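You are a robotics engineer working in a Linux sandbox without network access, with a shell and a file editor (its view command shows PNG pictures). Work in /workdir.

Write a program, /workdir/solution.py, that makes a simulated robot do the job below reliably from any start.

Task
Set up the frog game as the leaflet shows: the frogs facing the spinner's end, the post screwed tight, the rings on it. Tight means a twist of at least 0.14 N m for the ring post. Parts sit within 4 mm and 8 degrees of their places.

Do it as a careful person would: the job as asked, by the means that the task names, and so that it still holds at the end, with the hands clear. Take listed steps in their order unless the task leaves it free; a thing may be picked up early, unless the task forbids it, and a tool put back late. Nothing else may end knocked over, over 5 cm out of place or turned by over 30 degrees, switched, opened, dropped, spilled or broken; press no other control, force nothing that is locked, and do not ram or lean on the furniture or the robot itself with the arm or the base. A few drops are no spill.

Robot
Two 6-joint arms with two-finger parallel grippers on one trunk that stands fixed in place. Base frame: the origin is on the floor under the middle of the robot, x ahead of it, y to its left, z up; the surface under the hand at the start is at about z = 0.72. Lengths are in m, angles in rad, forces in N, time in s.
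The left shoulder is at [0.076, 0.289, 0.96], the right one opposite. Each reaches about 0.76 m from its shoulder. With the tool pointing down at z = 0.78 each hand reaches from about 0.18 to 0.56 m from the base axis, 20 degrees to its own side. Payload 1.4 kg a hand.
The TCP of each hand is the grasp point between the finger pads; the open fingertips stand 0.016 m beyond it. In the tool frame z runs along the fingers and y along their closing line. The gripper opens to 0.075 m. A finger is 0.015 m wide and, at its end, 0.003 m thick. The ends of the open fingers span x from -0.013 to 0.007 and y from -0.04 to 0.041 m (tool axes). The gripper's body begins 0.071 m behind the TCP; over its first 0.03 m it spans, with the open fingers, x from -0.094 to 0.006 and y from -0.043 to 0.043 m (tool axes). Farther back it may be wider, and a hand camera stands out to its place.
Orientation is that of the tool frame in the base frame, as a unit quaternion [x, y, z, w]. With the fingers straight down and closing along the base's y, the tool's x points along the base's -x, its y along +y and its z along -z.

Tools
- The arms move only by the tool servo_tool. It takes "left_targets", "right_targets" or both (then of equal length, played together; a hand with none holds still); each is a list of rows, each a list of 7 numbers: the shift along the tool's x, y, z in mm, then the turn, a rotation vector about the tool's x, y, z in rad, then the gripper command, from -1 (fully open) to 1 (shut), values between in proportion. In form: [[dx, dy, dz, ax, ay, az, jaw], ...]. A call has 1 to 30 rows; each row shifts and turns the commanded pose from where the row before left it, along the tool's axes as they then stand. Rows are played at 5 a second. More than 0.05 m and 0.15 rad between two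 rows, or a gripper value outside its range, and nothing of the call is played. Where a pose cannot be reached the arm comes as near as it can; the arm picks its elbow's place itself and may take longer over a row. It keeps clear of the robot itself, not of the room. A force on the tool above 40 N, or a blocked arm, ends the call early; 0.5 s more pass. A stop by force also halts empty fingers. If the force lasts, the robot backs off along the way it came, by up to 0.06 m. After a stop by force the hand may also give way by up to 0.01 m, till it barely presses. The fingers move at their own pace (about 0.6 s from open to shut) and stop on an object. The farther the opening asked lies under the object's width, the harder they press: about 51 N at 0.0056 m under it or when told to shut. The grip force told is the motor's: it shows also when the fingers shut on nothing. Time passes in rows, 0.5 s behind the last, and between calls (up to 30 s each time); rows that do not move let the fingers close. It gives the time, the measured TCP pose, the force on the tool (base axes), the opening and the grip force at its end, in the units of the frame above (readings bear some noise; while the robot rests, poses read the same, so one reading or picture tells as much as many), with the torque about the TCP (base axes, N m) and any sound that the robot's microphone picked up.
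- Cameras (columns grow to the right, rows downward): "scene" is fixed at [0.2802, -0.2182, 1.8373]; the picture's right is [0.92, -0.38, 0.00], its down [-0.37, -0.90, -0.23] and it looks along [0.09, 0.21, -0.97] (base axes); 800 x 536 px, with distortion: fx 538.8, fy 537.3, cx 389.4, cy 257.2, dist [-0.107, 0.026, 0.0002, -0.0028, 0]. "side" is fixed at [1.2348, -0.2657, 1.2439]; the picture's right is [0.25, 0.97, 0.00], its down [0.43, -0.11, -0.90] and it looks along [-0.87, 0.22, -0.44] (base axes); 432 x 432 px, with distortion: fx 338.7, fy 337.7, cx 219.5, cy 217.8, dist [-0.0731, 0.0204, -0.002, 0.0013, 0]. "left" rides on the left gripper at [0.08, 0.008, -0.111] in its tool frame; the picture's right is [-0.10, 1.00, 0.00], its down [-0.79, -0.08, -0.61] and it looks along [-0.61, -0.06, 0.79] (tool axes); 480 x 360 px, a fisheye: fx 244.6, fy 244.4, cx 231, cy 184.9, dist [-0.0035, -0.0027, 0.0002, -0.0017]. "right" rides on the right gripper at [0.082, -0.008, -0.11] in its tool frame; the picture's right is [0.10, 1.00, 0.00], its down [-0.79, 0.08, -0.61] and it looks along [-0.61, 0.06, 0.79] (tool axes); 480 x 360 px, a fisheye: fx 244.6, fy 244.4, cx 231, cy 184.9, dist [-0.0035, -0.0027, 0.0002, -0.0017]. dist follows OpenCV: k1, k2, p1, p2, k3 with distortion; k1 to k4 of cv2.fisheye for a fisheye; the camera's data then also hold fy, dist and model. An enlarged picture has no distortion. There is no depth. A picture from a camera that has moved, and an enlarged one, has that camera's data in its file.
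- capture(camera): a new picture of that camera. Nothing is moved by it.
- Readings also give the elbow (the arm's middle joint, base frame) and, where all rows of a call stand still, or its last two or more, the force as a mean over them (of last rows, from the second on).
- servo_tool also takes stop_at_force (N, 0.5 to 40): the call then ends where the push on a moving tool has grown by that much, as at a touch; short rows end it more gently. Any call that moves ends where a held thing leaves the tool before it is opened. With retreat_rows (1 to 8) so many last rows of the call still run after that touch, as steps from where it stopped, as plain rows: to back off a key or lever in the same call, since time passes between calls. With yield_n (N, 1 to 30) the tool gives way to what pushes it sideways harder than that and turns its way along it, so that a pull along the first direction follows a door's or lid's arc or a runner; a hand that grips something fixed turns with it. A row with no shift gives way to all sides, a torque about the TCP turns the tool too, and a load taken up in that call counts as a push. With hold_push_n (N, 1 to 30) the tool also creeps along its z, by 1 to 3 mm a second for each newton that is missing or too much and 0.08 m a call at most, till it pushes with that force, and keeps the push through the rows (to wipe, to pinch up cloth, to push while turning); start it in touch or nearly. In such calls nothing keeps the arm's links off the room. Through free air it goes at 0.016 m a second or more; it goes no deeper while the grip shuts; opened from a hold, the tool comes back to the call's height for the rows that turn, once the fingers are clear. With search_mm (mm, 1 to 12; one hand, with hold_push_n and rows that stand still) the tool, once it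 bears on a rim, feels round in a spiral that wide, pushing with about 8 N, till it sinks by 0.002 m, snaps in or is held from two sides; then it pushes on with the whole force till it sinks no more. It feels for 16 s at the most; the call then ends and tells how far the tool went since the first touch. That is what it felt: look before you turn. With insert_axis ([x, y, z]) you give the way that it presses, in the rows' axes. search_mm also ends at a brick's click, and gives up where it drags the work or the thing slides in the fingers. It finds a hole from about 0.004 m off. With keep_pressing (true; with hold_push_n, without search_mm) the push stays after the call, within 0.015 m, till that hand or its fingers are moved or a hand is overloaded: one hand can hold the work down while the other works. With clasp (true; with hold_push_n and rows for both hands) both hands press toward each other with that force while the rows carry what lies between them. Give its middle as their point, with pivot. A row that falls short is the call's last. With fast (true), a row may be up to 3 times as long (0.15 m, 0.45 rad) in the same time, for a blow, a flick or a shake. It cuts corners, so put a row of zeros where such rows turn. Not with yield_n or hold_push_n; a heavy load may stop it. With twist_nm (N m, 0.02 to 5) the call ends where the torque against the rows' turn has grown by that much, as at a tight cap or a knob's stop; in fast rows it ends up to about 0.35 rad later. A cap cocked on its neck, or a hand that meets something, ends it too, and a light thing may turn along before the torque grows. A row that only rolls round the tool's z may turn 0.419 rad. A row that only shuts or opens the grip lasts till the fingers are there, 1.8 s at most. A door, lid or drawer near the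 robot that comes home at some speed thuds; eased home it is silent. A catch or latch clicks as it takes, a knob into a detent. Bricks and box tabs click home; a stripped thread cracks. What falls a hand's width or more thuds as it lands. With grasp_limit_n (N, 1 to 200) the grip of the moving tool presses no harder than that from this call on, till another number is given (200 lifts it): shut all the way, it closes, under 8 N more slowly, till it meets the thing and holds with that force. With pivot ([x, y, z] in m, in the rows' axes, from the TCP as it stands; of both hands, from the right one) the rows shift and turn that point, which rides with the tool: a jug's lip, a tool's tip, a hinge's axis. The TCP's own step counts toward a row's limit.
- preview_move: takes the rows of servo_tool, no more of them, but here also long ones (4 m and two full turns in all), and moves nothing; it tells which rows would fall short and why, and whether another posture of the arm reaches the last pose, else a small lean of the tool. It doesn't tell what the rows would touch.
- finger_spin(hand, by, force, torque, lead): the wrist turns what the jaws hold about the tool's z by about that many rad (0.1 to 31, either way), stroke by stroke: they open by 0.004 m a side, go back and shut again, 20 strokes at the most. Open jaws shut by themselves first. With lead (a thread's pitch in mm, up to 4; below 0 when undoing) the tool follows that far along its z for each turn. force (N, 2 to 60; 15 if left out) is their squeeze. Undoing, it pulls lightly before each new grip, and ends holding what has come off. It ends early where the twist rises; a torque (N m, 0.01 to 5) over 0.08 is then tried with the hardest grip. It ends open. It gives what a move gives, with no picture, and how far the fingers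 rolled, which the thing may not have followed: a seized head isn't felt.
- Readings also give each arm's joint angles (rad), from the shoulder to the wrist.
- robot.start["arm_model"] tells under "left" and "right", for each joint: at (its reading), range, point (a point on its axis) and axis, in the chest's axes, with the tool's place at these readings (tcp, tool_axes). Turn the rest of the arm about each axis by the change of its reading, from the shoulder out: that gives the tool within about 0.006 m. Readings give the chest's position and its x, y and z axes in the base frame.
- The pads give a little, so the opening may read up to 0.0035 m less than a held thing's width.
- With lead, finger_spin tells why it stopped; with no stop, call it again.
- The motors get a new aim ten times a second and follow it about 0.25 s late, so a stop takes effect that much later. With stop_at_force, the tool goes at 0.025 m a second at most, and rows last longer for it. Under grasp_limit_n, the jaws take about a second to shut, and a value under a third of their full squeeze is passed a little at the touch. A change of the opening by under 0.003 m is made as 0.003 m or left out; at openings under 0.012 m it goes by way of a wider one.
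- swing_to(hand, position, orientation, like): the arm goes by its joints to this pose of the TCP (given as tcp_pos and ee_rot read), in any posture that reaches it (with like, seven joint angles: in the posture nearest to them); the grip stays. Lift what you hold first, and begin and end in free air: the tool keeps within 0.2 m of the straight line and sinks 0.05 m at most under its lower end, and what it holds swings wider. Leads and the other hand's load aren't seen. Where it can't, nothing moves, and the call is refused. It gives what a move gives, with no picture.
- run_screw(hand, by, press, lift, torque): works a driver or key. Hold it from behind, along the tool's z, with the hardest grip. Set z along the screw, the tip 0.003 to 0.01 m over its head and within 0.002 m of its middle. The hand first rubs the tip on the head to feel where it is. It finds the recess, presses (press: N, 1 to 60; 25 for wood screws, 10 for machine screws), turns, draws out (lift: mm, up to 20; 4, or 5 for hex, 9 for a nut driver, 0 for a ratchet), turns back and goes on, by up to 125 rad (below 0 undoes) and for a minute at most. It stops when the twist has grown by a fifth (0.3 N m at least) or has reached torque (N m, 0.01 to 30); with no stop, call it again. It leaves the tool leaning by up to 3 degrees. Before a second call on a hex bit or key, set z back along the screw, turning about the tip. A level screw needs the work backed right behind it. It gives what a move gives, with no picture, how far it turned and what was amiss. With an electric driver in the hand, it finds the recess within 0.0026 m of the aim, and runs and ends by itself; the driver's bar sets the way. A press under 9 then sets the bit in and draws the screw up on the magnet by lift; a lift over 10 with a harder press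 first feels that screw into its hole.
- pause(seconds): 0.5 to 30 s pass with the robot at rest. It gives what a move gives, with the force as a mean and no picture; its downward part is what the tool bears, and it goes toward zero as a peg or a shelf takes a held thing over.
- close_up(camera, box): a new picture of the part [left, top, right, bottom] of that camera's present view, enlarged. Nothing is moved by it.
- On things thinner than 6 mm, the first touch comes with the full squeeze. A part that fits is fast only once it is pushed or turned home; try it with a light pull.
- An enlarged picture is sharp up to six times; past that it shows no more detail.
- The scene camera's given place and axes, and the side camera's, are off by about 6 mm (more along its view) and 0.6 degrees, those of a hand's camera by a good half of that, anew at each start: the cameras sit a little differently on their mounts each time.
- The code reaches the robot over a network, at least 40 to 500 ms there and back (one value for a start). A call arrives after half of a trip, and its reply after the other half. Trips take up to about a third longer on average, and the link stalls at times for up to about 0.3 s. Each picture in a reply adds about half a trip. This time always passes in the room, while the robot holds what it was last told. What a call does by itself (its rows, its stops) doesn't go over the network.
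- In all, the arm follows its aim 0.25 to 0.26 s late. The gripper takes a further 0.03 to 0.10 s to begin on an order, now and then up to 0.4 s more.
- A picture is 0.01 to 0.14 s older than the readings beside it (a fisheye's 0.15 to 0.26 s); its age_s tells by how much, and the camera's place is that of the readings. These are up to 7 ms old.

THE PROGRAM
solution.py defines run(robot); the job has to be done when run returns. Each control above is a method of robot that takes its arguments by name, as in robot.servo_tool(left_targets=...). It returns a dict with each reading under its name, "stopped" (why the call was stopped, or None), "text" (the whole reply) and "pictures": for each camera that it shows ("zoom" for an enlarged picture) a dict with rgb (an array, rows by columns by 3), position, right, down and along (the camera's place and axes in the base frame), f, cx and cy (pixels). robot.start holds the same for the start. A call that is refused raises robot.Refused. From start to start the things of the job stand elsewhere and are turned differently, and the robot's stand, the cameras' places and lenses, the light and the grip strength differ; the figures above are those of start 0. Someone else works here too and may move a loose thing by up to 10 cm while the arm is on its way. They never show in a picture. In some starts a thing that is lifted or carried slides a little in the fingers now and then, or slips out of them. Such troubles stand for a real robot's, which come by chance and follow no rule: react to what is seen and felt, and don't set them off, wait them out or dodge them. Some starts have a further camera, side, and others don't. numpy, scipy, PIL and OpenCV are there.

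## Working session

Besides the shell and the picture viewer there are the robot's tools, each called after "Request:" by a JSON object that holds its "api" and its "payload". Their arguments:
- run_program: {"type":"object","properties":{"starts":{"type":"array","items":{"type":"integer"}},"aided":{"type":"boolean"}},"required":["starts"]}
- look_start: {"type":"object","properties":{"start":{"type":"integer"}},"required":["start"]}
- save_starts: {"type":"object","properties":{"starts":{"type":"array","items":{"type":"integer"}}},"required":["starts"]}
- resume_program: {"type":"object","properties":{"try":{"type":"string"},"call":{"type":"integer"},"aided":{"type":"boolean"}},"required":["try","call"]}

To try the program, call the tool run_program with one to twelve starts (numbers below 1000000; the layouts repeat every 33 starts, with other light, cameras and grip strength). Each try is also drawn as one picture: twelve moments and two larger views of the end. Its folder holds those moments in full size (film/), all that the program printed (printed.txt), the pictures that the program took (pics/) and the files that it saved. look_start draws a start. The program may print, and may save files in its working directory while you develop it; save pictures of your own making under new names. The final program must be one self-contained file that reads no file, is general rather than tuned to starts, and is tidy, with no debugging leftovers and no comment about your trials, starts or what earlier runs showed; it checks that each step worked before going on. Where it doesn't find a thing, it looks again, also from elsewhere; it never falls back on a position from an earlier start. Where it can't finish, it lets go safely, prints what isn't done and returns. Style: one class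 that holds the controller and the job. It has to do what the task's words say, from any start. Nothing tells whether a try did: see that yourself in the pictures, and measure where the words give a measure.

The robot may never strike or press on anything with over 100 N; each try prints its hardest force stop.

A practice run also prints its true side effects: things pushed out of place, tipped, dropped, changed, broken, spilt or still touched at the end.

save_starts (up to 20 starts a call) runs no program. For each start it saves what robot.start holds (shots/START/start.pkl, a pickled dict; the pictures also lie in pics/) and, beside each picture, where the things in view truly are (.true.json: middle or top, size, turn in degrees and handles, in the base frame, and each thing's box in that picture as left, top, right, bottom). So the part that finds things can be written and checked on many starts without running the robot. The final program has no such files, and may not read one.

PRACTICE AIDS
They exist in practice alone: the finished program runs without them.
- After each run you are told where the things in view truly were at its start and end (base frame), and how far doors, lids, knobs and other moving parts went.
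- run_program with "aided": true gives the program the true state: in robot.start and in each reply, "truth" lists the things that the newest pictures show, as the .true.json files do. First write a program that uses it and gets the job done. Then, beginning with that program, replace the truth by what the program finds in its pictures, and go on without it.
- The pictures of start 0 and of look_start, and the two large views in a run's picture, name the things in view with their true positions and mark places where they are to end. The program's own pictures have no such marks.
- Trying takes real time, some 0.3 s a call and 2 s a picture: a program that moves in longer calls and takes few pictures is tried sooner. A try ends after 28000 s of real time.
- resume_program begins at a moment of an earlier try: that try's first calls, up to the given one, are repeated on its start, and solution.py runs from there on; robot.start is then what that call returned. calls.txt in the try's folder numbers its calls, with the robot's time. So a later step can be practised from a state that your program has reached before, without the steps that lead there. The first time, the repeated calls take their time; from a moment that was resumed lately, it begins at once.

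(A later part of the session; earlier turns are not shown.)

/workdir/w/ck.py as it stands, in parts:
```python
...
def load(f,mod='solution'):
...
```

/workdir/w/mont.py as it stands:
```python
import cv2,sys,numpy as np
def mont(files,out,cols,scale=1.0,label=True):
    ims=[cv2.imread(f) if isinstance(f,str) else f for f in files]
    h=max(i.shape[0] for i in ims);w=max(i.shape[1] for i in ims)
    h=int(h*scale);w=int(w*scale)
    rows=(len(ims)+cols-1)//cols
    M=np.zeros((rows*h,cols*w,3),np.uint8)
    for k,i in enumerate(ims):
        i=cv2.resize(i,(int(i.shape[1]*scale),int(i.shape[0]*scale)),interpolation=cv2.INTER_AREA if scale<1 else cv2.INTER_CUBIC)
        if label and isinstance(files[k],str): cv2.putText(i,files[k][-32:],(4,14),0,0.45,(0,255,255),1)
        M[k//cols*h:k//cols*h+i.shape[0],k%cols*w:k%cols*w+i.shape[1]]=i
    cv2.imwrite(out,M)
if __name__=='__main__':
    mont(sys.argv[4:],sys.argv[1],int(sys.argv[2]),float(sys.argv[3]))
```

```bash
cd /workdir; grep -E "TROUBLE|plan|drag|pull|watch|checkpoint|REPLY|tight way|slid=True" runs/041*/trace.txt | cut -c1-170; awk '/checkpoint 8 /,/Traceback/' runs/041*/trace.txt | cut -c1-170 | head -60
```

```text
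== checkpoint -1 call 33 cpu 59
== checkpoint 0 call 33 cpu 59
[33 106s] plan divider hand=right cost=1.78 rest=False tilt=26.0 rough=False
[56 149s] watch sup=0.98 n=109 sh=0.43 off=[-0.46  0.15  1.27  0.34 -0.07 -0.23]
== checkpoint 1 call 68 cpu 68
[68 171s] plan divider hand=right cost=1.31 rest=False tilt=18.0 rough=False
== checkpoint 2 call 90 cpu 75
[90 209s] plan leg hand=left cost=1.21 rest=False tilt=6.0 rough=False
== checkpoint 3 call 110 cpu 79
[110 248s] plan leg hand=left cost=1.65 rest=False tilt=26.0 rough=False
[145 308s] watch sup=0.82 n=134 sh=0.53 off=[-0.09  3.13 -5.38  0.73  0.04  1.27]
== checkpoint 4 call 157 cpu 92
[157 330s] plan leg hand=left cost=0.84 rest=False tilt=2.0 rough=False
== checkpoint 5 call 187 cpu 98
[187 380s] plan leg hand=left cost=0.63 rest=False tilt=6.0 rough=False
== checkpoint 6 call 207 cpu 103
[207 413s] plan post hand=right cost=10.53 rest=True tilt=16.73 rough=False
[220 451s] plan post hand=right cost=5.46 rest=True tilt=47.5 rough=False
[237 492s] plan post hand=right cost=0.73 rest=False tilt=0.0 rough=False
== checkpoint 7 call 310 cpu 132
[310 646s] plan deck hand=left cost=1.13 rest=False tilt=10.0 rough=False
== checkpoint 8 call 328 cpu 145
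[328 685s] plan large frog hand=right cost=2.12 rest=False tilt=34.0 rough=False
[337] REPLY stopped in row 6 (right hand): the held thing left the tool; the commanded pose is now the measured one []
[337 705s] TROUBLE the right arm was stopped: stopped in row 6 (right hand): the held thing left the tool; the commanded pose is now the measured one 
[340 710s] plan large frog hand=right cost=1.81 rest=False tilt=34.0 rough=False
[346] REPLY stopped in row 6 (right hand): the held thing left the tool; the commanded pose is now the measured one []
[346 723s] TROUBLE the right arm was stopped: stopped in row 6 (right hand): the held thing left the tool; the commanded pose is now the measured one 
[351 736s] watch sup=0.00 n=0 sh=0.00 off=[ 5.65  9.72 10.7  16.    0.    0.  ]
[361] REPLY stopped in row 3 (right hand): the arm was blocked; the commanded pose is now the measured one []
[361 756s] TROUBLE the right arm was stopped: stopped in row 3 (right hand): the arm was blocked; the commanded pose is now the measured one 
[366 766s] watch sup=0.52 n=98 sh=0.25 off=[ 0.01  8.76  5.23 16.28  0.03  0.9 ]
[369 775s] TROUBLE the deck is not seen where it was 
[376 799s] TROUBLE the right arm was stopped: out of reach 
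[378] REPLY stopped in row 15 (right hand): the held thing left the tool; the commanded pose is now the measured one []
[378 805s] TROUBLE the right arm was stopped: stopped in row 15 (right hand): the held thing left the tool; the commanded pose is now the measured one 
[411 874s] TROUBLE the right arm was stopped: out of reach 
[450 953s] TROUBLE no large frog was found 
[489 1038s] TROUBLE no large frog was found 
    g.complete(STEPS[k]);checkpoint(g,k+1)
== checkpoint 8 call 328 cpu 145
[328 685s] plan large frog hand=right cost=2.12 rest=False tilt=34.0 rough=False
[331 696s] locate large frog sup=0.88 n=361 sh=1.00 off=[ 2.32  0.71 -0.26  0.17 -0.89 -0.22]
[335 701s] at grip miss=[ 0.66  0.09  0.16  0.1   0.02 -0.03]
[336 703s] shut width=43.4 force=53.2 miss=[ 0.69  0.07 -0.01 -0.04  0.07  0.03]
[337] REPLY stopped in row 6 (right hand): the held thing left the tool; the commanded pose is now the measured one []
[337 705s] TROUBLE the right arm was stopped: stopped in row 6 (right hand): the held thing left the tool; the commanded pose is now the measured one 
[340 710s] locate large frog sup=0.78 n=403 sh=1.00 off=[-13.8  -18.93   1.57  -0.14   0.21  13.94]
[340 710s] plan large frog hand=right cost=1.81 rest=False tilt=34.0 rough=False
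[342 716s] locate large frog sup=0.88 n=356 sh=1.00 off=[ 1.16  3.65 -0.97  0.32 -0.98  1.78]
[344 720s] at grip miss=[-0.06 -0.01 -0.01  0.09 -0.13 -0.14]
[345 721s] shut width=43.4 force=52.7 miss=[ 0.7   0.46  0.15  0.11  0.03 -0.21]
[346] REPLY stopped in row 6 (right hand): the held thing left the tool; the commanded pose is now the measured one []
[346 723s] TROUBLE the right arm was stopped: stopped in row 6 (right hand): the held thing left the tool; the commanded pose is now the measured one 
[349 730s] held large frog sup=0.18 n=282 sh=0.85 off=[-0.33 -0.16 -1.97  0.26 -0.2  -0.07] slid=False
[349 730s] locate deck sup=0.80 n=843 sh=0.65 off=[ 0.59 -0.4  -1.42 -0.03 -0.43 -0.57]
[351 736s] locate deck sup=0.75 n=822 sh=0.55 off=[-0.53  0.36  0.26  0.12  0.17  0.52]
[351 736s] watch sup=0.00 n=0 sh=0.00 off=[ 5.65  9.72 10.7  16.    0.    0.  ]
[354 743s] held large frog sup=0.23 n=283 sh=0.85 off=[ 0.06  2.96 -4.04  0.05  0.22  0.02] slid=False
[354 743s] locate deck sup=0.83 n=794 sh=0.61 off=[-1.26 -0.4  -2.12 -0.27 -0.35  0.36]
[356 747s] held large frog sup=0.24 n=284 sh=0.85 off=[-0.04  2.69 -3.99  0.09  0.35 -0.02] slid=False
[356 747s] locate deck sup=0.83 n=796 sh=0.61 off=[-0.53 -1.11 -3.54 -0.53 -0.34  0.17]
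[361] REPLY stopped in row 3 (right hand): the arm was blocked; the commanded pose is now the measured one []
[361 756s] TROUBLE the right arm was stopped: stopped in row 3 (right hand): the arm was blocked; the commanded pose is now the measured one 
[364 760s] held large frog sup=0.17 n=279 sh=0.84 off=[-0.07  0.42 -0.44  0.09  0.02  0.05] slid=False
[364 760s] locate deck sup=0.84 n=811 sh=0.62 off=[-0.62 -2.58 -1.01 -0.28 -0.25 -0.07]
[366 766s] locate deck sup=0.78 n=902 sh=0.60 off=[2.36 3.27 0.23 0.14 0.13 0.07]
[366 766s] watch sup=0.52 n=98 sh=0.25 off=[ 0.01  8.76  5.23 16.28  0.03  0.9 ]
[369 775s] held large frog sup=0.25 n=262 sh=0.77 off=[ 0.9   2.57 -1.68  0.11  0.11  0.25] slid=False
[369 775s] locate deck sup=0.38 n=841 sh=0.64 off=[-9.29 10.75  4.25  0.34 -0.82 -0.54]
[369 775s] TROUBLE the deck is not seen where it was 
[373 789s] locate deck sup=0.85 n=1326 sh=0.96 off=[ 3.13  2.09  0.27  0.   -0.   -0.02]
[376 799s] TROUBLE the right arm was stopped: out of reach 
[378] REPLY stopped in row 15 (right hand): the held thing left the tool; the commanded pose is now the measured one []
[378 805s] TROUBLE the right arm was stopped: stopped in row 15 (right hand): the held thing left the tool; the commanded pose is now the measured one 
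[381 810s] locate large frog sup=0.12 n=360 sh=1.00 off=[-20.61  31.47   0.15  -0.45   0.35 -21.62]
[383 816s] search 
[384 816s] search 
[385 816s] search 
[386 816s] search 
[387 816s] search 
[388 816s] search 
[389 816s] search 
[390 816s] search 
[391 816s] search 
[392 816s] search 
[393 816s] search 
[395 834s] search 
[397 838s] search 
[399 845s] search 
[401 848s] search 
[404 857s] search 
[406 862s] search 
[408 866s] search 
[410 872s] search 
[411 874s] TROUBLE the right arm was stopped: out of reach 
[414 878s] locate large frog sup=0.12 n=397 sh=0.99 off=[-39.57   7.52  -0.04   0.49   0.13  28.71]
[416 882s] search 
[417 882s] search 
[418 882s] search 
```

View /workdir/runs/041_start3/film.png

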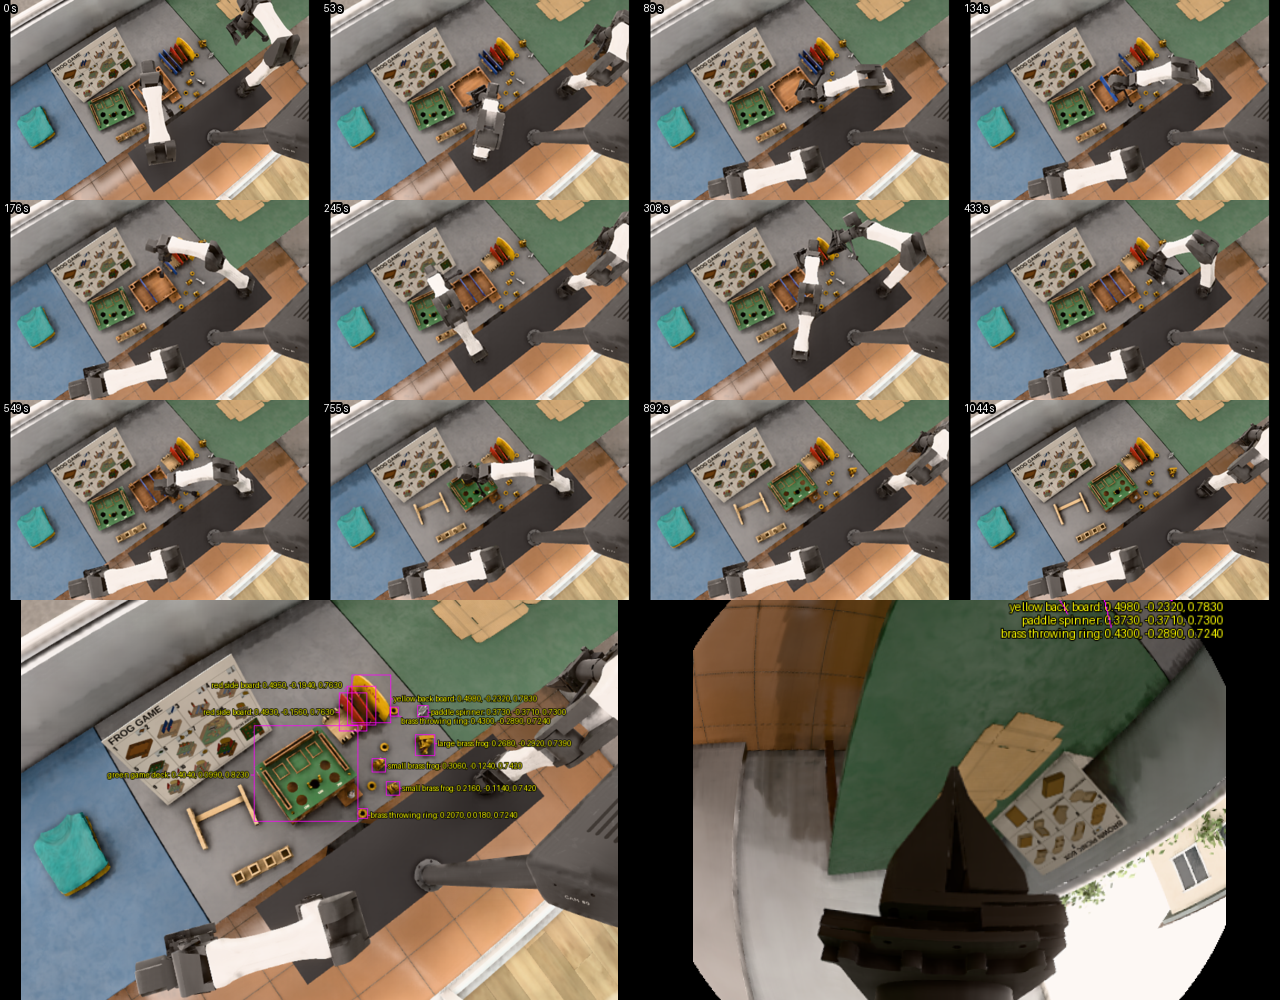

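```bash
cd /workdir && awk '/checkpoint 0 /,/checkpoint 8 /' runs/041*/trace.txt | grep -E "held|shut|upright|home|watch|checkpoint|jiggled" | cut -c1-140; python3 - <<'E'
import pickle,glob,numpy as np
np.set_printoptions(precision=3,suppress=True,linewidth=170)
L={e['n']:e for e in pickle.load(open(glob.glob('/workdir/runs/041*/log.pkl')[0],'rb'))}
for n in (336,337,338,345,346,347,348,361,376,378,411):
    r=L[n]['reply'];print(n,r['clock'],np.array(r['right_tcp_pos']),r['right_gripper_width'],r['right_contact_force'],np.array(r['right_joint angles']),[l[40:200] for l in r['text'].split('\n') if 'reach' in l or 'ound' in l])
print(np.array(L[337]['kw']['right_targets'])[:,:3].round(1).tolist())
E
cd runs/041*/; python3 ../../w/mont.py /tmp/m.png 4 0.55 v0331.jpg v0340.jpg v0342.jpg v0349.jpg v0351.jpg v0364.jpg v0381.jpg v0383.jpg
```

```text
== checkpoint 0 call 33 cpu 59
[40 121s] shut width=5.1 force=52.5 miss=[-0.24  0.07 -0.09  0.04  0.19  0.07]
[43 126s] held divider sup=0.73 n=117 sh=0.58 off=[ 1.1   0.18 -0.36 -0.08 -0.05  0.02] slid=False
[50 139s] upright  low=[-5.9   2.33 22.02] high=[-5.87  2.95 25.41] rot=[-0.6  -1.06 -0.2 ] sides=[-1 -1]
[54 144s] held divider sup=0.73 n=121 sh=0.59 off=[ 2.06  0.01 -1.08 -0.27 -0.85 -0.1 ] slid=False
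[56 149s] watch sup=0.98 n=109 sh=0.43 off=[-0.46  0.15  1.27  0.34 -0.07 -0.23]
[63 163s] upright  low=[-3.92 -0.36 13.59] high=[-3.9   0.24 16.18] rot=[-0.15  0.82  0.19] sides=[ 1 -1]
[64 165s] home     low=[-1.98  0.46 -0.66] high=[-1.97  0.39  0.86] rot=[-0.36  0.48 -0.02] sides=[ 1 -1]
== checkpoint 1 call 68 cpu 68
[74 183s] shut width=5.1 force=52.8 miss=[-0.13  0.68  0.12  0.05 -0.12  0.06]
[77 187s] held divider sup=0.60 n=122 sh=0.60 off=[ 0.75 -0.25 -0.27 -0.38 -0.21 -0.12] slid=False
[85 201s] upright  low=[ 3.06  1.79 18.6 ] high=[ 3.08  0.79 15.97] rot=[-0.25  0.83  0.32] sides=[-1 -1]
[86 202s] home     low=[1.79 0.67 0.71] high=[ 1.8   0.25 -1.11] rot=[-0.18  0.57  0.13] sides=[-1 -1]
== checkpoint 2 call 90 cpu 75
[97 226s] shut width=17.1 force=53.0 miss=[-1.2   0.21 -0.47 -0.18  0.21  0.03]
[100 232s] held leg sup=0.83 n=178 sh=0.92 off=[-0.38  0.3  -0.13  0.1   0.19  0.17] slid=False
[106 243s] upright  low=[ 1.23  3.01 18.02] high=[ 1.23  3.08 17.86] rot=[-0.62  0.49 -0.21] sides=[-1 -1]
[107 245s] home     low=[ 1.29  0.74 -0.07] high=[ 1.29  0.75 -0.19] rot=[-0.2   0.37 -0.02] sides=[-1 -1]
== checkpoint 3 call 110 cpu 79
[116 258s] shut width=17.1 force=52.8 miss=[ 0.82  0.06 -0.47  0.11  0.03  0.13]
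[119 265s] held leg sup=0.85 n=141 sh=0.75 off=[ 0.33  0.8   0.5   0.07  0.03 -0.01] slid=False
[121 267s] held leg sup=0.81 n=140 sh=0.74 off=[ 0.38  0.48  0.62  0.06 -0.    0.04] slid=False
[127 279s] upright  low=[ 0.78  0.77 28.55] high=[ 0.78  0.81 28.47] rot=[ 0.1   0.26 -0.15] sides=[-1 -1]
[131 283s] held leg sup=0.88 n=141 sh=0.75 off=[ 0.27  0.71  0.35 -0.18  0.13  0.05] slid=False
[139 297s] upright  low=[-18.53  24.58  30.06] high=[-18.49  24.62  31.32] rot=[ 4.78 -4.01  0.31] sides=[-1  1]
[143 302s] held leg sup=0.86 n=142 sh=0.76 off=[0.3  0.76 0.57 0.19 0.09 0.08] slid=False
[145 308s] watch sup=0.82 n=134 sh=0.53 off=[-0.09  3.13 -5.38  0.73  0.04  1.27]
[153 325s] upright  low=[ 0.55  1.43 15.36] high=[ 0.55  1.47 15.3 ] rot=[-0.67 -0.19  0.13] sides=[ 1 -1]
[154 327s] home     low=[ 0.04  0.23 -3.3 ] high=[ 0.04  0.24 -3.35] rot=[-0.37 -0.15  0.03] sides=[ 1 -1]
== checkpoint 4 call 157 cpu 92
[162 340s] shut width=17.1 force=52.6 miss=[ 0.97 -1.09  1.12  0.27  0.28 -0.06]
[165 346s] held leg sup=0.84 n=155 sh=0.80 off=[-0.4   0.5  -0.15  0.19  0.51  0.08] slid=False
[172 359s] upright  low=[ 0.15  1.44 28.48] high=[ 0.15  1.54 28.46] rot=[-0.02  0.06 -0.32] sides=[-1 -1]
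[176 364s] held leg sup=0.85 n=153 sh=0.79 off=[-0.5   1.8  -0.71  0.76  0.6   0.13] slid=False
[183 375s] upright  low=[ 0.83  0.61 17.22] high=[ 0.83  0.69 17.12] rot=[0.15 0.3  0.23] sides=[-1  1]
[184 377s] home     low=[ 0.7  -0.51 -0.17] high=[ 0.7  -0.44 -0.22] rot=[-0.05  0.16  0.24] sides=[-1  1]
== checkpoint 5 call 187 cpu 98
[193 391s] shut width=17.1 force=52.6 miss=[-0.19  0.32 -0.4  -0.03 -0.12 -0.01]
[196 397s] held leg sup=0.88 n=178 sh=0.92 off=[-0.31  1.01 -2.42  0.93  0.04 -0.04] slid=False
[203 409s] upright  low=[ 0.11  1.88 20.63] high=[ 0.11  1.95 20.63] rot=[-0.32  0.02  0.22] sides=[ 1 -1]
[204 411s] home     low=[ 0.16 -0.18 -0.44] high=[ 0.16 -0.21 -0.43] rot=[ 0.06  0.02 -0.09] sides=[ 1 -1]
== checkpoint 6 call 207 cpu 103
[213 437s] shut width=10.4 force=53.4 miss=[ 0.05  0.07  0.35  0.08 -0.08  0.1 ]
[216 444s] held post sup=0.91 n=153 sh=0.75 off=[ 0.4   0.15 -0.08  0.16 -0.12 -0.01] slid=False
[230 476s] shut width=10.2 force=52.6 miss=[-0.55 -1.28  0.16  0.16 -0.09 -0.31]
[233 486s] held post sup=0.92 n=64 sh=0.38 off=[ 0.8   0.09 -0.36  0.19 -0.9  -0.04] slid=False
[244 502s] shut width=10.2 force=53.2 miss=[-0.77  0.5   0.08  0.04  0.08 -0.1 ]
[247 510s] held post sup=0.77 n=178 sh=0.81 off=[ 0.08  0.54 -0.    0.35  0.18  0.07] slid=False
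[251 516s] home     off=[-0.93 -0.61  2.36 -0.09  0.06  0.02]
[306 641s] shut width=22.7 force=52.9 miss=[ 0.45 -0.1   1.03 -0.01 -0.13  0.04]
== checkpoint 7 call 310 cpu 132
[316 665s] shut width=45.0 force=52.3 miss=[-0.23 -0.27  0.14 -0.05  0.24  0.05]
[319 670s] held deck sup=0.88 n=859 sh=0.63 off=[-0.01 -0.23  0.11  0.11  0.13  0.19] slid=False
[321 674s] held deck sup=0.89 n=859 sh=0.63 off=[-0.   -0.22  0.12  0.13  0.12  0.19] slid=False
[325 682s] home     off=[-0.75 -0.88 -0.03 -0.14 -0.19 -0.03]
== checkpoint 8 call 328 cpu 145
336 702.9 [ 0.473 -0.381  0.746] 0.0434 [-0.1, 0.3, -0.6] [-0.171  0.62   0.     2.164 -0.271  1.665  0.138] []
337 704.7 [ 0.475 -0.383  0.788] 0.0 [0.7, 0.0, -1.3] [-0.173  0.49   0.     2.147 -0.133  1.67   0.133] []
338 706.3 [ 0.475 -0.383  0.788] 0.0 [-0.1, 0.6, -0.3] [-0.173  0.49   0.     2.147 -0.133  1.67   0.133] []
345 721.3 [ 0.465 -0.365  0.746] 0.0434 [-1.2, -0.2, 2.1] [-0.166  0.595  0.     2.229 -0.325  1.534 -0.068] []
346 722.7 [ 0.464 -0.367  0.783] 0.033 [2.8, -1.1, -0.5] [-0.171  0.469  0.     2.21  -0.173  1.532 -0.07 ] []
347 724.3 [ 0.464 -0.366  0.782] 0.033 [-0.3, 0.1, -0.5] [-0.169  0.473  0.     2.211 -0.175  1.532 -0.07 ] []
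348 730.0 [0.438 0.113 0.882] 0.0328 [-1.1, -1.1, 7.4] [0.902 0.815 0.    1.152 0.632 2.004 0.801] []
361 756.0 [0.445 0.119 0.882] 0.0328 [-1.6, -1.4, 4.4] [0.904 0.817 0.    1.168 0.571 2.016 0.812] []
376 798.8 [ 0.183 -0.433  0.891] 0.0325 [-1.3, 0.4, -4.8] [-1.384  0.209  0.     2.244  1.103  0.876 -0.307] []
378 805.1 [ 0.378 -0.307  0.833] 0.0 [1.1, 0.1, 0.0] [-0.066  0.702  0.     1.545  1.159  1.604  0.443] []
411 873.5 [ 0.523 -0.419  0.933] 0.0 [6.2, -3.8, 1.0] [-0.524  0.993  0.     0.764  1.489  0.967  1.272] ['ar as the arm can: row 1 (row 1: joint 4 at its end (1 is at the shoulder); short by 0.026 m and 0.052 rad)']
[[-6.7, 0.5, -5.7], [-7.1, 0.0, -9.7], [-7.1, 0.0, -9.7], [-3.8, 0.0, -5.2], [-1.3, -0.0, -1.8], [-0.4, -0.0, -0.6]]
```

View /tmp/m.png

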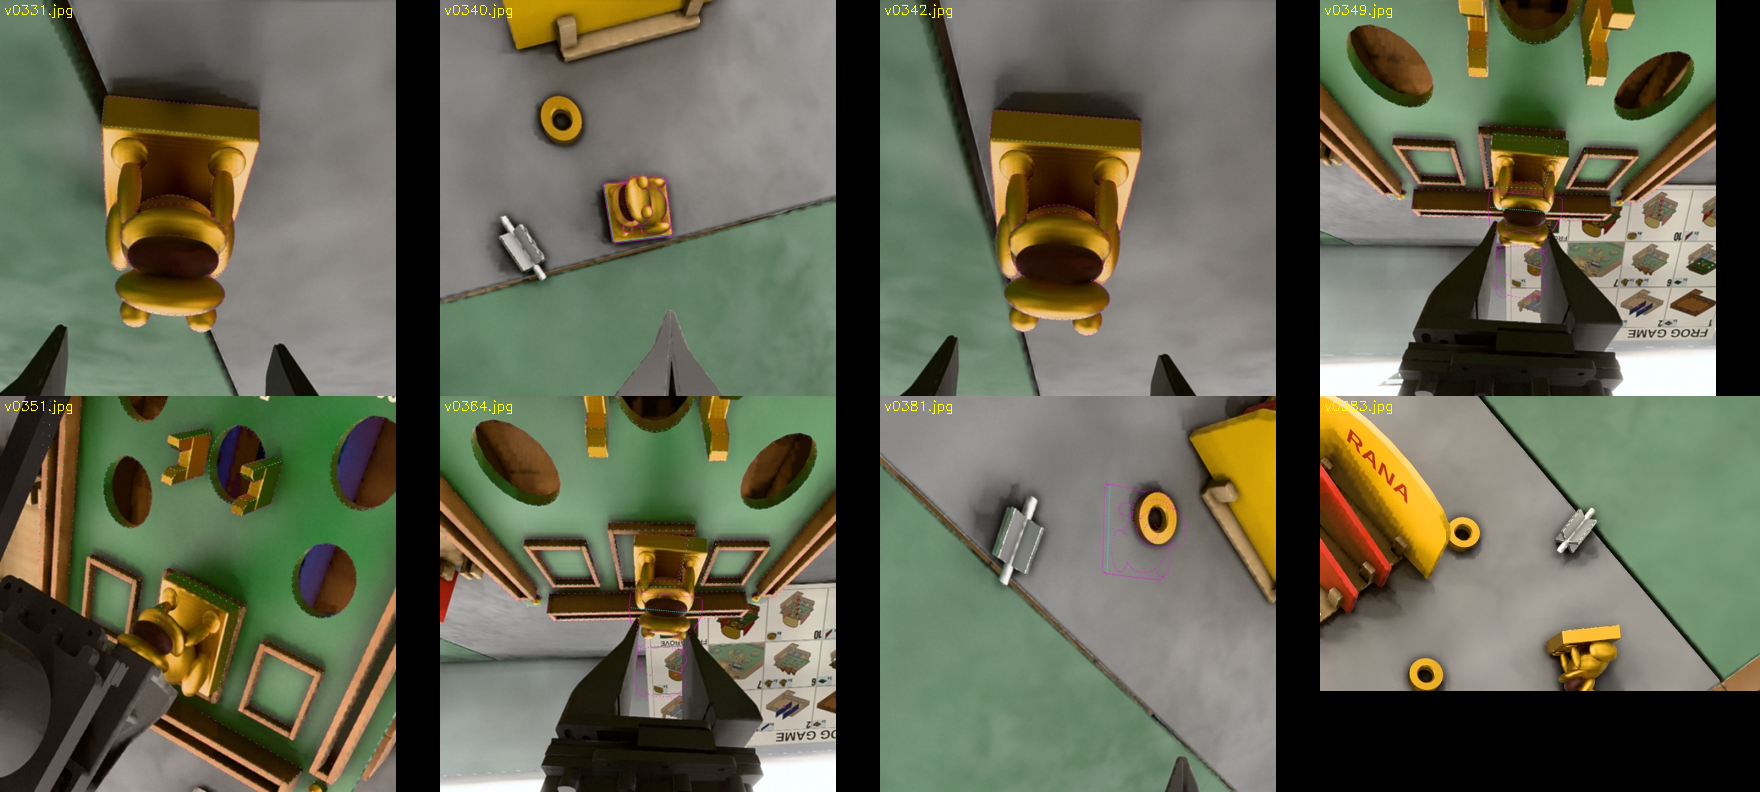

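```bash
cd /workdir; wc -l src/*.py dev/*.py; cat src/e_kinds.py
```

```text
   260 src/a_geom.py
   166 src/b_parts.py
   278 src/c_vision.py
   100 src/d_arm.py
   200 src/e_kinds.py
   220 src/f_control.py
   333 src/g_look.py
   496 src/h_handle.py
   188 src/i_job.py
    46 dev/base.py
     4 dev/core.py
    57 dev/fit.py
    70 dev/hooks.py
    27 dev/kin0.py
    25 dev/p1.py
    21 dev/p10.py
    16 dev/p11.py
    30 dev/p12.py
    18 dev/p13.py
    16 dev/p2.py
    14 dev/p3.py
    38 dev/p4.py
    25 dev/p5.py
    28 dev/p6.py
    28 dev/p7.py
    17 dev/p8.py
    20 dev/p9.py
    74 dev/pm.py
  2815 total
# ---------------------------------------------------------------- kinds of parts: symmetry, rests and grips

ROUGH = 5.0  # the cost of a rough grip, which is above that of all others


def turns(axis, count):
    return [spin(axis * 2 * np.pi * k / count) for k in range(count)]


def grips(place, closing, width, tilts, down=-Z, floor=None, cost=0.0, spare=16, depth=PAD[2]):
    """Tool poses that pinch a part at place (mm), tilted about the closing line by degrees toward the camera.

    With floor, the lowest corner of the fingertips is put at that height. spare is the extra opening.
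    """
    found = []
    for y, tilt in itertools.product((closing, -closing), tilts):
        axes = np.array([np.cross(y, down), y, down]).T @ turn(-Y * tilt * DEG)
        at = np.asarray(place, float) - axes[:, 2] * depth
        if floor is not None:
            at[2] = floor - (TIP_CORNERS @ axes[2]).min()
        found.append((pose(at * MM, axes), width * MM, min(width + spare, 75) * MM, cost))
    return found


def rough_grips(model, rest, floors):
    """Pinches from any side at a resting part, which then settles between the pads: good for fetching it only."""
    corners = apply(rest, model.corners) / MM
    middle = (corners.min(0) + corners.max(0)) / 2
    widths = [(S[:3, 0], 2 * np.abs((corners - middle) @ S[:3, 0]).max()) for S in turns(Z, 24)[:12]]
    return [(inverse(rest) @ T, *more) for closing, width in widths if width < 64 for k, floor in enumerate(floors)
            for T, *more in grips(middle, closing, width, (2, 10, 18, 26, *range(32, 61, 4)), floor=floor,
                                  cost=ROUGH + k, spare=12)]


def outside(model, points):
    """How far points lie outside a model's solids, at the least."""
    return np.maximum.reduceat(points @ model.planes[:, :3].T + model.planes[:, 3], model.starts, axis=1).min(1)


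def make_kind(name, model, stuff, holds=(), symmetry=(np.eye(4),), rests=None, known=0.6, floors=()):
    """A kind of part. Grips in which the hand would run into the part itself are left out."""
    hands = [hand_points(hand) for hand in HANDS]
    rests = rests or [shift(z=-model.low[2])]
    holds = [hold for hold in holds if not any(
        np.any(outside(model, apply(hold[0], hand.points + hand.opening * hold[1]))
               < np.where(hand.opening.any(1), -0.8 * MM, 4 * MM)) for hand in hands)]
    holds += rough_grips(model, rests[0], floors)
    columns = [np.array(column) for column in zip(*holds)] or [()] * 4
    middle = (model.low + model.high) / 2
    skin = np.r_[model.corners, model.rows[:, :3]]
    skin = skin[np.unique(np.round(skin / (np.ptp(skin, axis=0).max() / 14)), axis=0, return_index=True)[1]]
    feet = model.corners * X if name == 'spinner' else model.corners[model.corners[:, 2] < model.low[2] + MM]
    return Record(name=name, model=model, stuff=stuff, symmetry=np.array(symmetry), rests=rests, middle=middle,
                  skin=skin, feet=feet, known=known, face=Y * (name in BOARDS),
                  radius=np.linalg.norm((model.corners - middle)[:, :2], axis=1).max(),
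                  grips=columns[0], widths=columns[1], openings=columns[2], costs=columns[3])


def alike(kind, A, B):
    """Whether a part is turned the same way at two poses, but for its symmetry."""
    return np.einsum('kij,ij->k', (A @ kind.symmetry)[:, :3, :3], B[:3, :3]).max() > 2.99


def resting(kind, T, floor=TABLE, view=None):
    """The pose near T in which a part rests on a level floor; with a view, on the same line of sight."""
    ups = np.array([rest[2, :3] for rest in kind.rests])
    downs = (T @ kind.symmetry)[:, 2, :3]
    k, r = np.unravel_index(np.argmax(downs @ ups.T), (len(downs), len(ups)))
    level = spin(Z * heading(T @ kind.symmetry[k] @ inverse(kind.rests[r]))) @ kind.rests[r]
    middle = apply(level, kind.middle)
    place = np.r_[apply(T, kind.middle)[:2], floor + middle[2]]
    return pose((on_level(view, apply(T, kind.middle), place[2]) if view else place) - middle) @ level


def dragged(T, point, way):
    """Where the tray at T goes when one of its points is dragged some way over the table."""
    for _ in range(2):
        place = apply(T, point)
        lever = (place - T[:3, 3]) * (1, 1, 0)
        T = pose(place + way / 2) @ spin(np.cross(lever, way / 2) / (lever @ lever + 0.13 ** 2)) @ pose(-place) @ T
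    return T


def make_kinds():
    tilts = range(-30, 81, 8)
    tops = {'divider': [(x, 34) for x in range(-75, 76, 25)],
            'side board': [(-52, 30), (-30, 38), (-5, 47), (20, 57), (45, 63)],
            'back board': [(s * x, z) for s in (1, -1) for x, z in ((10, 102), (40, 97), (62, 88), (73, 72))]}
    kinds = [make_kind(name, shape(board_pieces(name)), BOARDS[name][1],
                       [g for x, z in places for g in grips((x, 0, z), Y, 6, tilts, cost=(x / 90) ** 2)],
                       turns(Z, 1 if name == 'side board' else 2)) for name, places in tops.items()]
    for name, width, depth in (('large frog', 44, 50), ('small frog', 30, 34)):
        kinds.append(make_kind(name, frog_shape(width, depth), 'brass',
                               grips((0, 0, 0), X, width, tilts, floor=6.8)
                               + grips((0, 0, 0), Y, depth, tilts, floor=6.8, cost=0.2), floors=(6.8, 12 + width / 5)))
    kinds += [
        make_kind('leg', shape(leg_pieces()), 'wood',
                  grips((0, 0, 56), X, 18, tilts) + grips((0, 0, 56), Y, 18, tilts), turns(Z, 4),
                  [np.eye(4), at(0, 0, 9) @ spin(Y * 90 * DEG)]),
        make_kind('spinner', spinner_shape(), 'steel', grips((0, 0, 0), X, 54, range(0, 360, 10), spare=14),
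                  [a @ b for a in turns(X, 4) for b in turns(Z, 2)], known=0.5, floors=[3]),
        make_kind('ring', ring_shape(), 'brass',
                  [g for S in turns(Z, 24)[:12] for g in grips((0, 0, 0), S[:3, 0], 29, (*range(-24, 33, 8), 38, 43, 47, 50),
                                                              floor=0.8)],
                  turns(Z, 24)),
        make_kind('post', post_shape(), 'steel',
                  [g for S in turns(Z, 24)[:12]
                   for z, cost, spare, depth in ((26, 0, 16, 12.5), (48, 0, 16, 12.5), (26, ROUGH, 9, 14.3))
                   for g in grips((0, 0, z), S[:3, 0], 12, range(-140, 141, 10), cost=cost, spare=spare, depth=depth)]
                  + [g for S in turns(Z, 24) for g in grips((0, 0, 31.5), Z, 63, [0], S[:3, 0], cost=2.5, depth=12.5)]
                  + [g for S in turns(Z, 6)[:3] for g in grips((0, 0, 0), S[:3, 0], 24, (-26, -19, -12, -4, 32, 38, 44),
                                                              floor=5, cost=3, spare=10)],
                  turns(Z, 6), [at(0, 0, 13.6) @ spin(Y * 97.5 * DEG), np.eye(4)], floors=[2.5]),
        make_kind('deck', deck_shape(), 'green', grips((0, -48, 11), X, 45, tilts)),
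        make_kind('tray', tray_shape(), 'wood',
                  [g for x in (-116, 116) for y in (-48, 0, 48) for g in grips((x, y, 26), X, 8, tilts)]
                  + [g for x in (-66, 0, 66) for g in grips((x, -96, 26), Y, 8, tilts)], rests=[shift(z=2 * MM)]),
        make_kind('stand', stand_shape(), 'pale'),
        make_kind('rack', shape(rack_pieces()), 'pale'),
        make_kind('full rack', shape(rack_pieces() + [p for name, y in RACKED for p in board_pieces(name, y, 6)]), 'pale'),
        make_kind('leg rack', shape(leg_rack_pieces()), 'pale', symmetry=turns(Z, 2)),
        make_kind('full leg rack', shape(leg_rack_pieces() + [p for x in LEG_SLOTS for p in leg_pieces(x, 5)]), 'pale')]
    return {kind.name: kind for kind in kinds}


def at(x, y, z, yaw=0):
    return pose(np.array([x, y, z]) * MM, turn(Z * yaw * DEG))


DECK = at(0, 0, 91)
SMALL_PARTS = ('post', 'large frog', 'small frog', 'spinner', 'ring')

# The leaflet's steps: the part, what it goes on, and its place there.
STEPS = ([('divider', 'tray', at(x, 0, 8, 90)) for x in (-32, 32)]
         + [('leg', 'tray', at(x, y, 8)) for x, y in CORNERS]
         + [('post', 'tray', at(*STUD)), ('deck', 'tray', DECK), ('large frog', 'deck', at(0, 36, 0))]
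         + [('small frog', 'deck', at(x, 40, 0)) for x in (-60, 60)]
         + [('spinner', 'deck', at(0, -48, 18.4)), ('back board', 'deck', at(0, 85, 0))]
         + [('side board', 'deck', at(x, 0, 0, 90)) for x in (-103, 103)]
         + [('ring', 'tray', at(*STUD + Z * (13.4 + 9 * k))) for k in range(4)])

STROKE, REGRIP, EASY = 1.0, 2.5, 3.8
SNUG, TIGHT = 0.055, 0.22  # N m over the twist that is felt while the post runs free
HOVER, LET_GO = 35 * MM, 10 * MM

# How a part enters its socket: the depth and half of its foot in mm, its lean along x and y and its skew in degrees.
ENTRIES = {'divider': (28, (91, 3), (1.6, 20), 0.7), 'back board': (20, (85, 3), (1.8, 20), 0.7),
           'side board': (12, (65, 3), (2.2, 20), 0.9), 'leg': (28, (9, 9), (9, 8), 0),
           'large frog': (6, (22, 25), (4, 3), 0), 'small frog': (6, (15, 17), (6, 4), 0)}

# How a part is lowered: the height in mm at which it meets its mate, the push in N, and the stir along x and y.
LOWERINGS = {'post': (11, 1.3, (1.3, 1.3)), 'deck': (15, 1.6, (1.6, 1.6)), 'spinner': (19, 0.7, (0.9, 0.4)),
             'ring': (16, 0.7, (0.7, 0.7))}


# ---------------------------------------------------------------- heights over the table

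CELL = 2 * MM
MAP_LOW, MAP_SIZE = np.array([0.0, -0.8]), np.array([500, 800])
BERTHS = (2 * MM, 5 * MM, 11 * MM)


def relief(model, T):
    """The top of a model at T: the first map cell under it and the heights from there on."""
    corners = apply(T, model.corners)
    first = np.clip(((corners[:, :2].min(0) - MAP_LOW) / CELL).astype(int) - 1, 0, MAP_SIZE - 1)
    last = np.clip(((corners[:, :2].max(0) - MAP_LOW) / CELL).astype(int) + 2, first + 1, MAP_SIZE)
    grid = np.stack(np.meshgrid(*map(np.arange, first, last), indexing='ij'), -1)
    back = inverse(T)
    feet = apply(back, np.c_[(grid.reshape(-1, 2) + 0.5) * CELL + MAP_LOW, np.zeros(grid.size // 2)])
    up = back[:3, 2]
    rate = model.planes[:, :3] @ up + 1e-9
    cut = -(feet @ model.planes[:, :3].T + model.planes[:, 3] - 0.3 * MM) / rate
    enter = np.maximum.reduceat(np.where(rate < 0, cut, 0), model.starts, axis=1)
    leave = np.minimum.reduceat(np.where(rate > 0, cut, 2), model.starts, axis=1)
    top = np.where(enter < leave, leave, 0).max(1)
    for middle, axes, _ in model.eggs:
        p, d = np.linalg.solve(axes, (feet - middle).T).T, np.linalg.solve(axes, up)
        root = (p @ d) ** 2 - (d @ d) * (np.sum(p * p, 1) - 1)
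        top = np.maximum(top, np.where(root > 0, (np.sqrt(np.abs(root)) - p @ d) / (d @ d), 0))
    return first, top.reshape(grid.shape[:2]).astype(np.float32)


def height_maps(reliefs):
    """Heights of all things, widened by each of the BERTHS."""
    heights = np.full(MAP_SIZE, TABLE, np.float32)
    for (i, j), top in reliefs:
        part = heights[i:i + top.shape[0], j:j + top.shape[1]]
        np.maximum(part, top, out=part)
    sizes = [2 * int(round(berth / CELL + 0.01)) + 1 for berth in BERTHS]
    return [cv2.dilate(heights, cv2.getStructuringElement(cv2.MORPH_ELLIPSE, (n, n))) for n in sizes]


def headroom(maps, points):
    """How far points lie over each of the height maps."""
    cells = np.clip(((points[..., :2] - MAP_LOW) / CELL).astype(int), 0, MAP_SIZE - 1)
    index = cells[..., 0] * MAP_SIZE[1] + cells[..., 1]
    return np.array([points[..., 2] - heights.ravel()[index] for heights in maps])
```

```bash
cd /workdir; cat src/i_job.py
```

```text
    # ------------------------------------------------------------ the job

    def make_step(self, name, base, place):
        """A step of the leaflet. The hand needs room at each pose of its sweep, and lift over that."""
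        kind = self.kinds[name]
        depth = {**ENTRIES, **LOWERINGS}[name][0] * MM
        step = Record(kind=kind, base={'tray': self.tray, 'deck': self.deck}[base], place=place, seat=place, part=None,
                      depth=depth, lift=depth + 0.012, grips=np.flatnonzero(kind.costs < ROUGH), sweep=[np.eye(4)], tries=0)
        if name == 'post':
            step.grips = np.flatnonzero((kind.grips[:, 2, 2] < -0.999) & (kind.grips[:, 2, 3] > 0.05) & (kind.costs < ROUGH))
            step.sweep, step.twists = [spin(-Z * angle) for angle in np.linspace(-0.1, STROKE, 4)], []
        if name == 'ring':
            step.place, step.depth = at(*STUD + Z * 47), 9 * MM
        if name == 'spinner':
            step.depth = 10 * MM
        return step

    def holder(self):
        return next((arm for arm in self.arms if arm.held), None)

    def loose(self, name):
        return [thing for thing in self.things if thing.kind.name == name and not thing.placed]

    def pick_up(self, plan):
        self.note('plan ' + plan.thing.kind.name, hand=plan.arm.hand, cost=plan.cost, rest=plan.rest is not None,
                  tilt=np.degrees(np.arccos(-(plan.thing.T @ plan.thing.kind.grips[plan.grip])[2, 2])), rough=plan.thing.kind.costs[plan.grip] >= ROUGH)
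        arm = plan.arm
        if self.grasp(arm, plan.thing, plan.grip):
            arm.rest = plan.rest
            if plan.rest is None:
                arm.grip = arm.taken = arm.grip @ inverse(plan.turn)
            self.lift(arm)

    def take(self, step):
        """Picks up the part for a step that is easiest to get."""
        loose = self.loose(step.kind.name)
        if step.part and step.part.lost:
            self.find_again(step.part)
        elif all(thing.lost for thing in loose):
            self.find_again(loose[0])
        loose = [step.part] if step.part and not step.part.lost else [thing for thing in loose if not thing.lost]
        if not loose:
            raise RuntimeError(f'no {step.kind.name} was found')
        plan = min((self.plan(thing, step) for thing in loose), key=lambda plan: plan.cost)
        if not np.isfinite(plan.cost):
            raise RuntimeError(f'no way was found to take the {step.kind.name} to its place')
        step.part = plan.thing
        self.pick_up(plan)

    def plan_rescue(self):
        """A plan to fetch a loose part that the game would shield once it stands; None if there is no such part."""
        deck = self.tray.T @ DECK
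        game = [relief(self.deck.kind.model, deck)] + [relief(self.kinds[name].model, deck @ place)
                                                       for name, base, place in STEPS if base == 'deck']
        for name in SMALL_PARTS[1:]:
            for thing in (thing for thing in self.loose(name) if not thing.lost):
                now, later = [self.rate_picks(thing, self.maps([thing], more)).min() for more in ((), game)]
                if later > now + 4:
                    plan = self.plan(thing, self.make_step(*next(row for row in STEPS if row[0] == name)), game)
                    if np.isfinite(plan.cost):
                        return plan

    def clear_back(self):
        """Does what is next needed to fetch such parts; gives whether none is left."""
        arm = self.holder()
        plan = None if arm else self.plan_rescue()
        if arm:
            self.set_down(arm, arm.rest)
        elif plan:
            self.pick_up(plan)
        return not (arm or plan)

    def place_tray(self):
        """Drags the tray once, if the boards could not be put in well as it stands; gives whether it stands well."""
        if self.tray.lost:
            self.find_again(self.tray)
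        pull = self.plan_drag()
        if pull:
            self.note('pull', hand=pull.arm.hand, point=pull.point / MM, way=pull.way / MM, cost=pull.cost)
        if pull and self.grasp(pull.arm, self.tray, pull.grip):
            self.drag(pull.arm, pull.point, pull.way)
            self.find_again(self.tray)
            self.note('dragged', moved=gap(self.home, self.tray.T) / ([MM] * 3 + [DEG] * 3))
        return pull is None

    def put(self, arm, step):
        """One try at putting the held part in its place; gives whether it was then seen there."""
        thing, name = arm.held, step.kind.name
        step.tries += 1
        if not (self.insert if name in ENTRIES else self.lower)(arm, step):
            return False
        if name == 'post':
            return self.screw_on(step)
        if name == 'ring':
            self.lower_ring(arm, step)
        self.let_go(arm, step.base.T @ step.seat)
        thing.placed = self.inspect(arm, thing, step)
        return thing.placed

    def advance(self, step):
        """Does what a step needs next; gives whether the step is then done."""
        arm = self.holder()
        if step.base.lost:
            self.find_again(step.base)
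        elif step.part and step.part.placed:
            if not step.part.lost:
                return self.screw_on(step)
            self.find_again(step.part)
        elif not arm:
            self.take(step)
        elif arm.rest is not None:
            self.set_down(arm, arm.rest)
        else:
            self.take_over(arm)
            return self.put(arm, step)
        return False

    def recover(self):
        """After a trouble: notes what has left a hand, and lets go of what is fast on the game."""
        self.read(self.robot.pause(seconds=1))
        arm = self.holder()
        if arm and arm.held.placed:
            self.let_go(arm, arm.held.T)
        elif arm and self.slipped(arm):
            thing, arm.held, arm.bias = arm.held, None, arm.idle_bias
            thing.T, thing.lost = resting(thing.kind, self.tool(arm) @ arm.grip), True

    def persist(self, action, *arguments):
        """Repeats an action till it reports that it is done, and gets over the troubles that come up."""
        troubles = []
        for _ in range(30):
            try:
                if action(*arguments):
                    return
            except RuntimeError as trouble:
                troubles.append(str(trouble))
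                self.note('TROUBLE ' + str(trouble))
                self.recover()
                if len(troubles) > 8 or troubles.count(troubles[-1]) > 3:
                    raise
        raise RuntimeError('many tries have failed')

    def complete(self, row):
        if not self.deck.placed:
            self.persist(self.clear_back)
        self.persist(self.advance, self.make_step(*row))

    def prepare(self):
        self.survey()
        focus = self.missing()[0].T[:2, 3]
        self.search_scene(focus)
        for arm in self.arms:
            self.calibrate(arm)
        self.search_by_hand(focus)
        self.mark_mat()

    def put_back(self, arm):
        """Returns the held thing to where it was taken from."""
        self.travel(arm, shift(z=0.04) @ arm.origin)
        self.glide(arm, arm.origin, speed=0.3, free=False)
        self.let_go(arm, self.tool(arm) @ arm.grip)

    def retire(self):
        """Frees the hands and takes them clear; gives whether they are."""
        if self.holder():
            self.put_back(self.holder())
        for arm in self.arms:
            self.park(arm)
        return True

    def run(self):
        left = list(STEPS)
        try:
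            self.prepare()
            self.persist(self.place_tray)
            while left:
                self.complete(left[0])
                del left[0]
        except (RuntimeError, self.robot.Refused) as trouble:
            print(f'Stopped, as {trouble}. Not done:', ', '.join(name for name, _, _ in left))
        try:
            self.persist(self.retire)
        except (RuntimeError, self.robot.Refused) as trouble:
            print(f'The hands are not clear, as {trouble}.')


def run(robot):
    FrogGame(robot).run()
```

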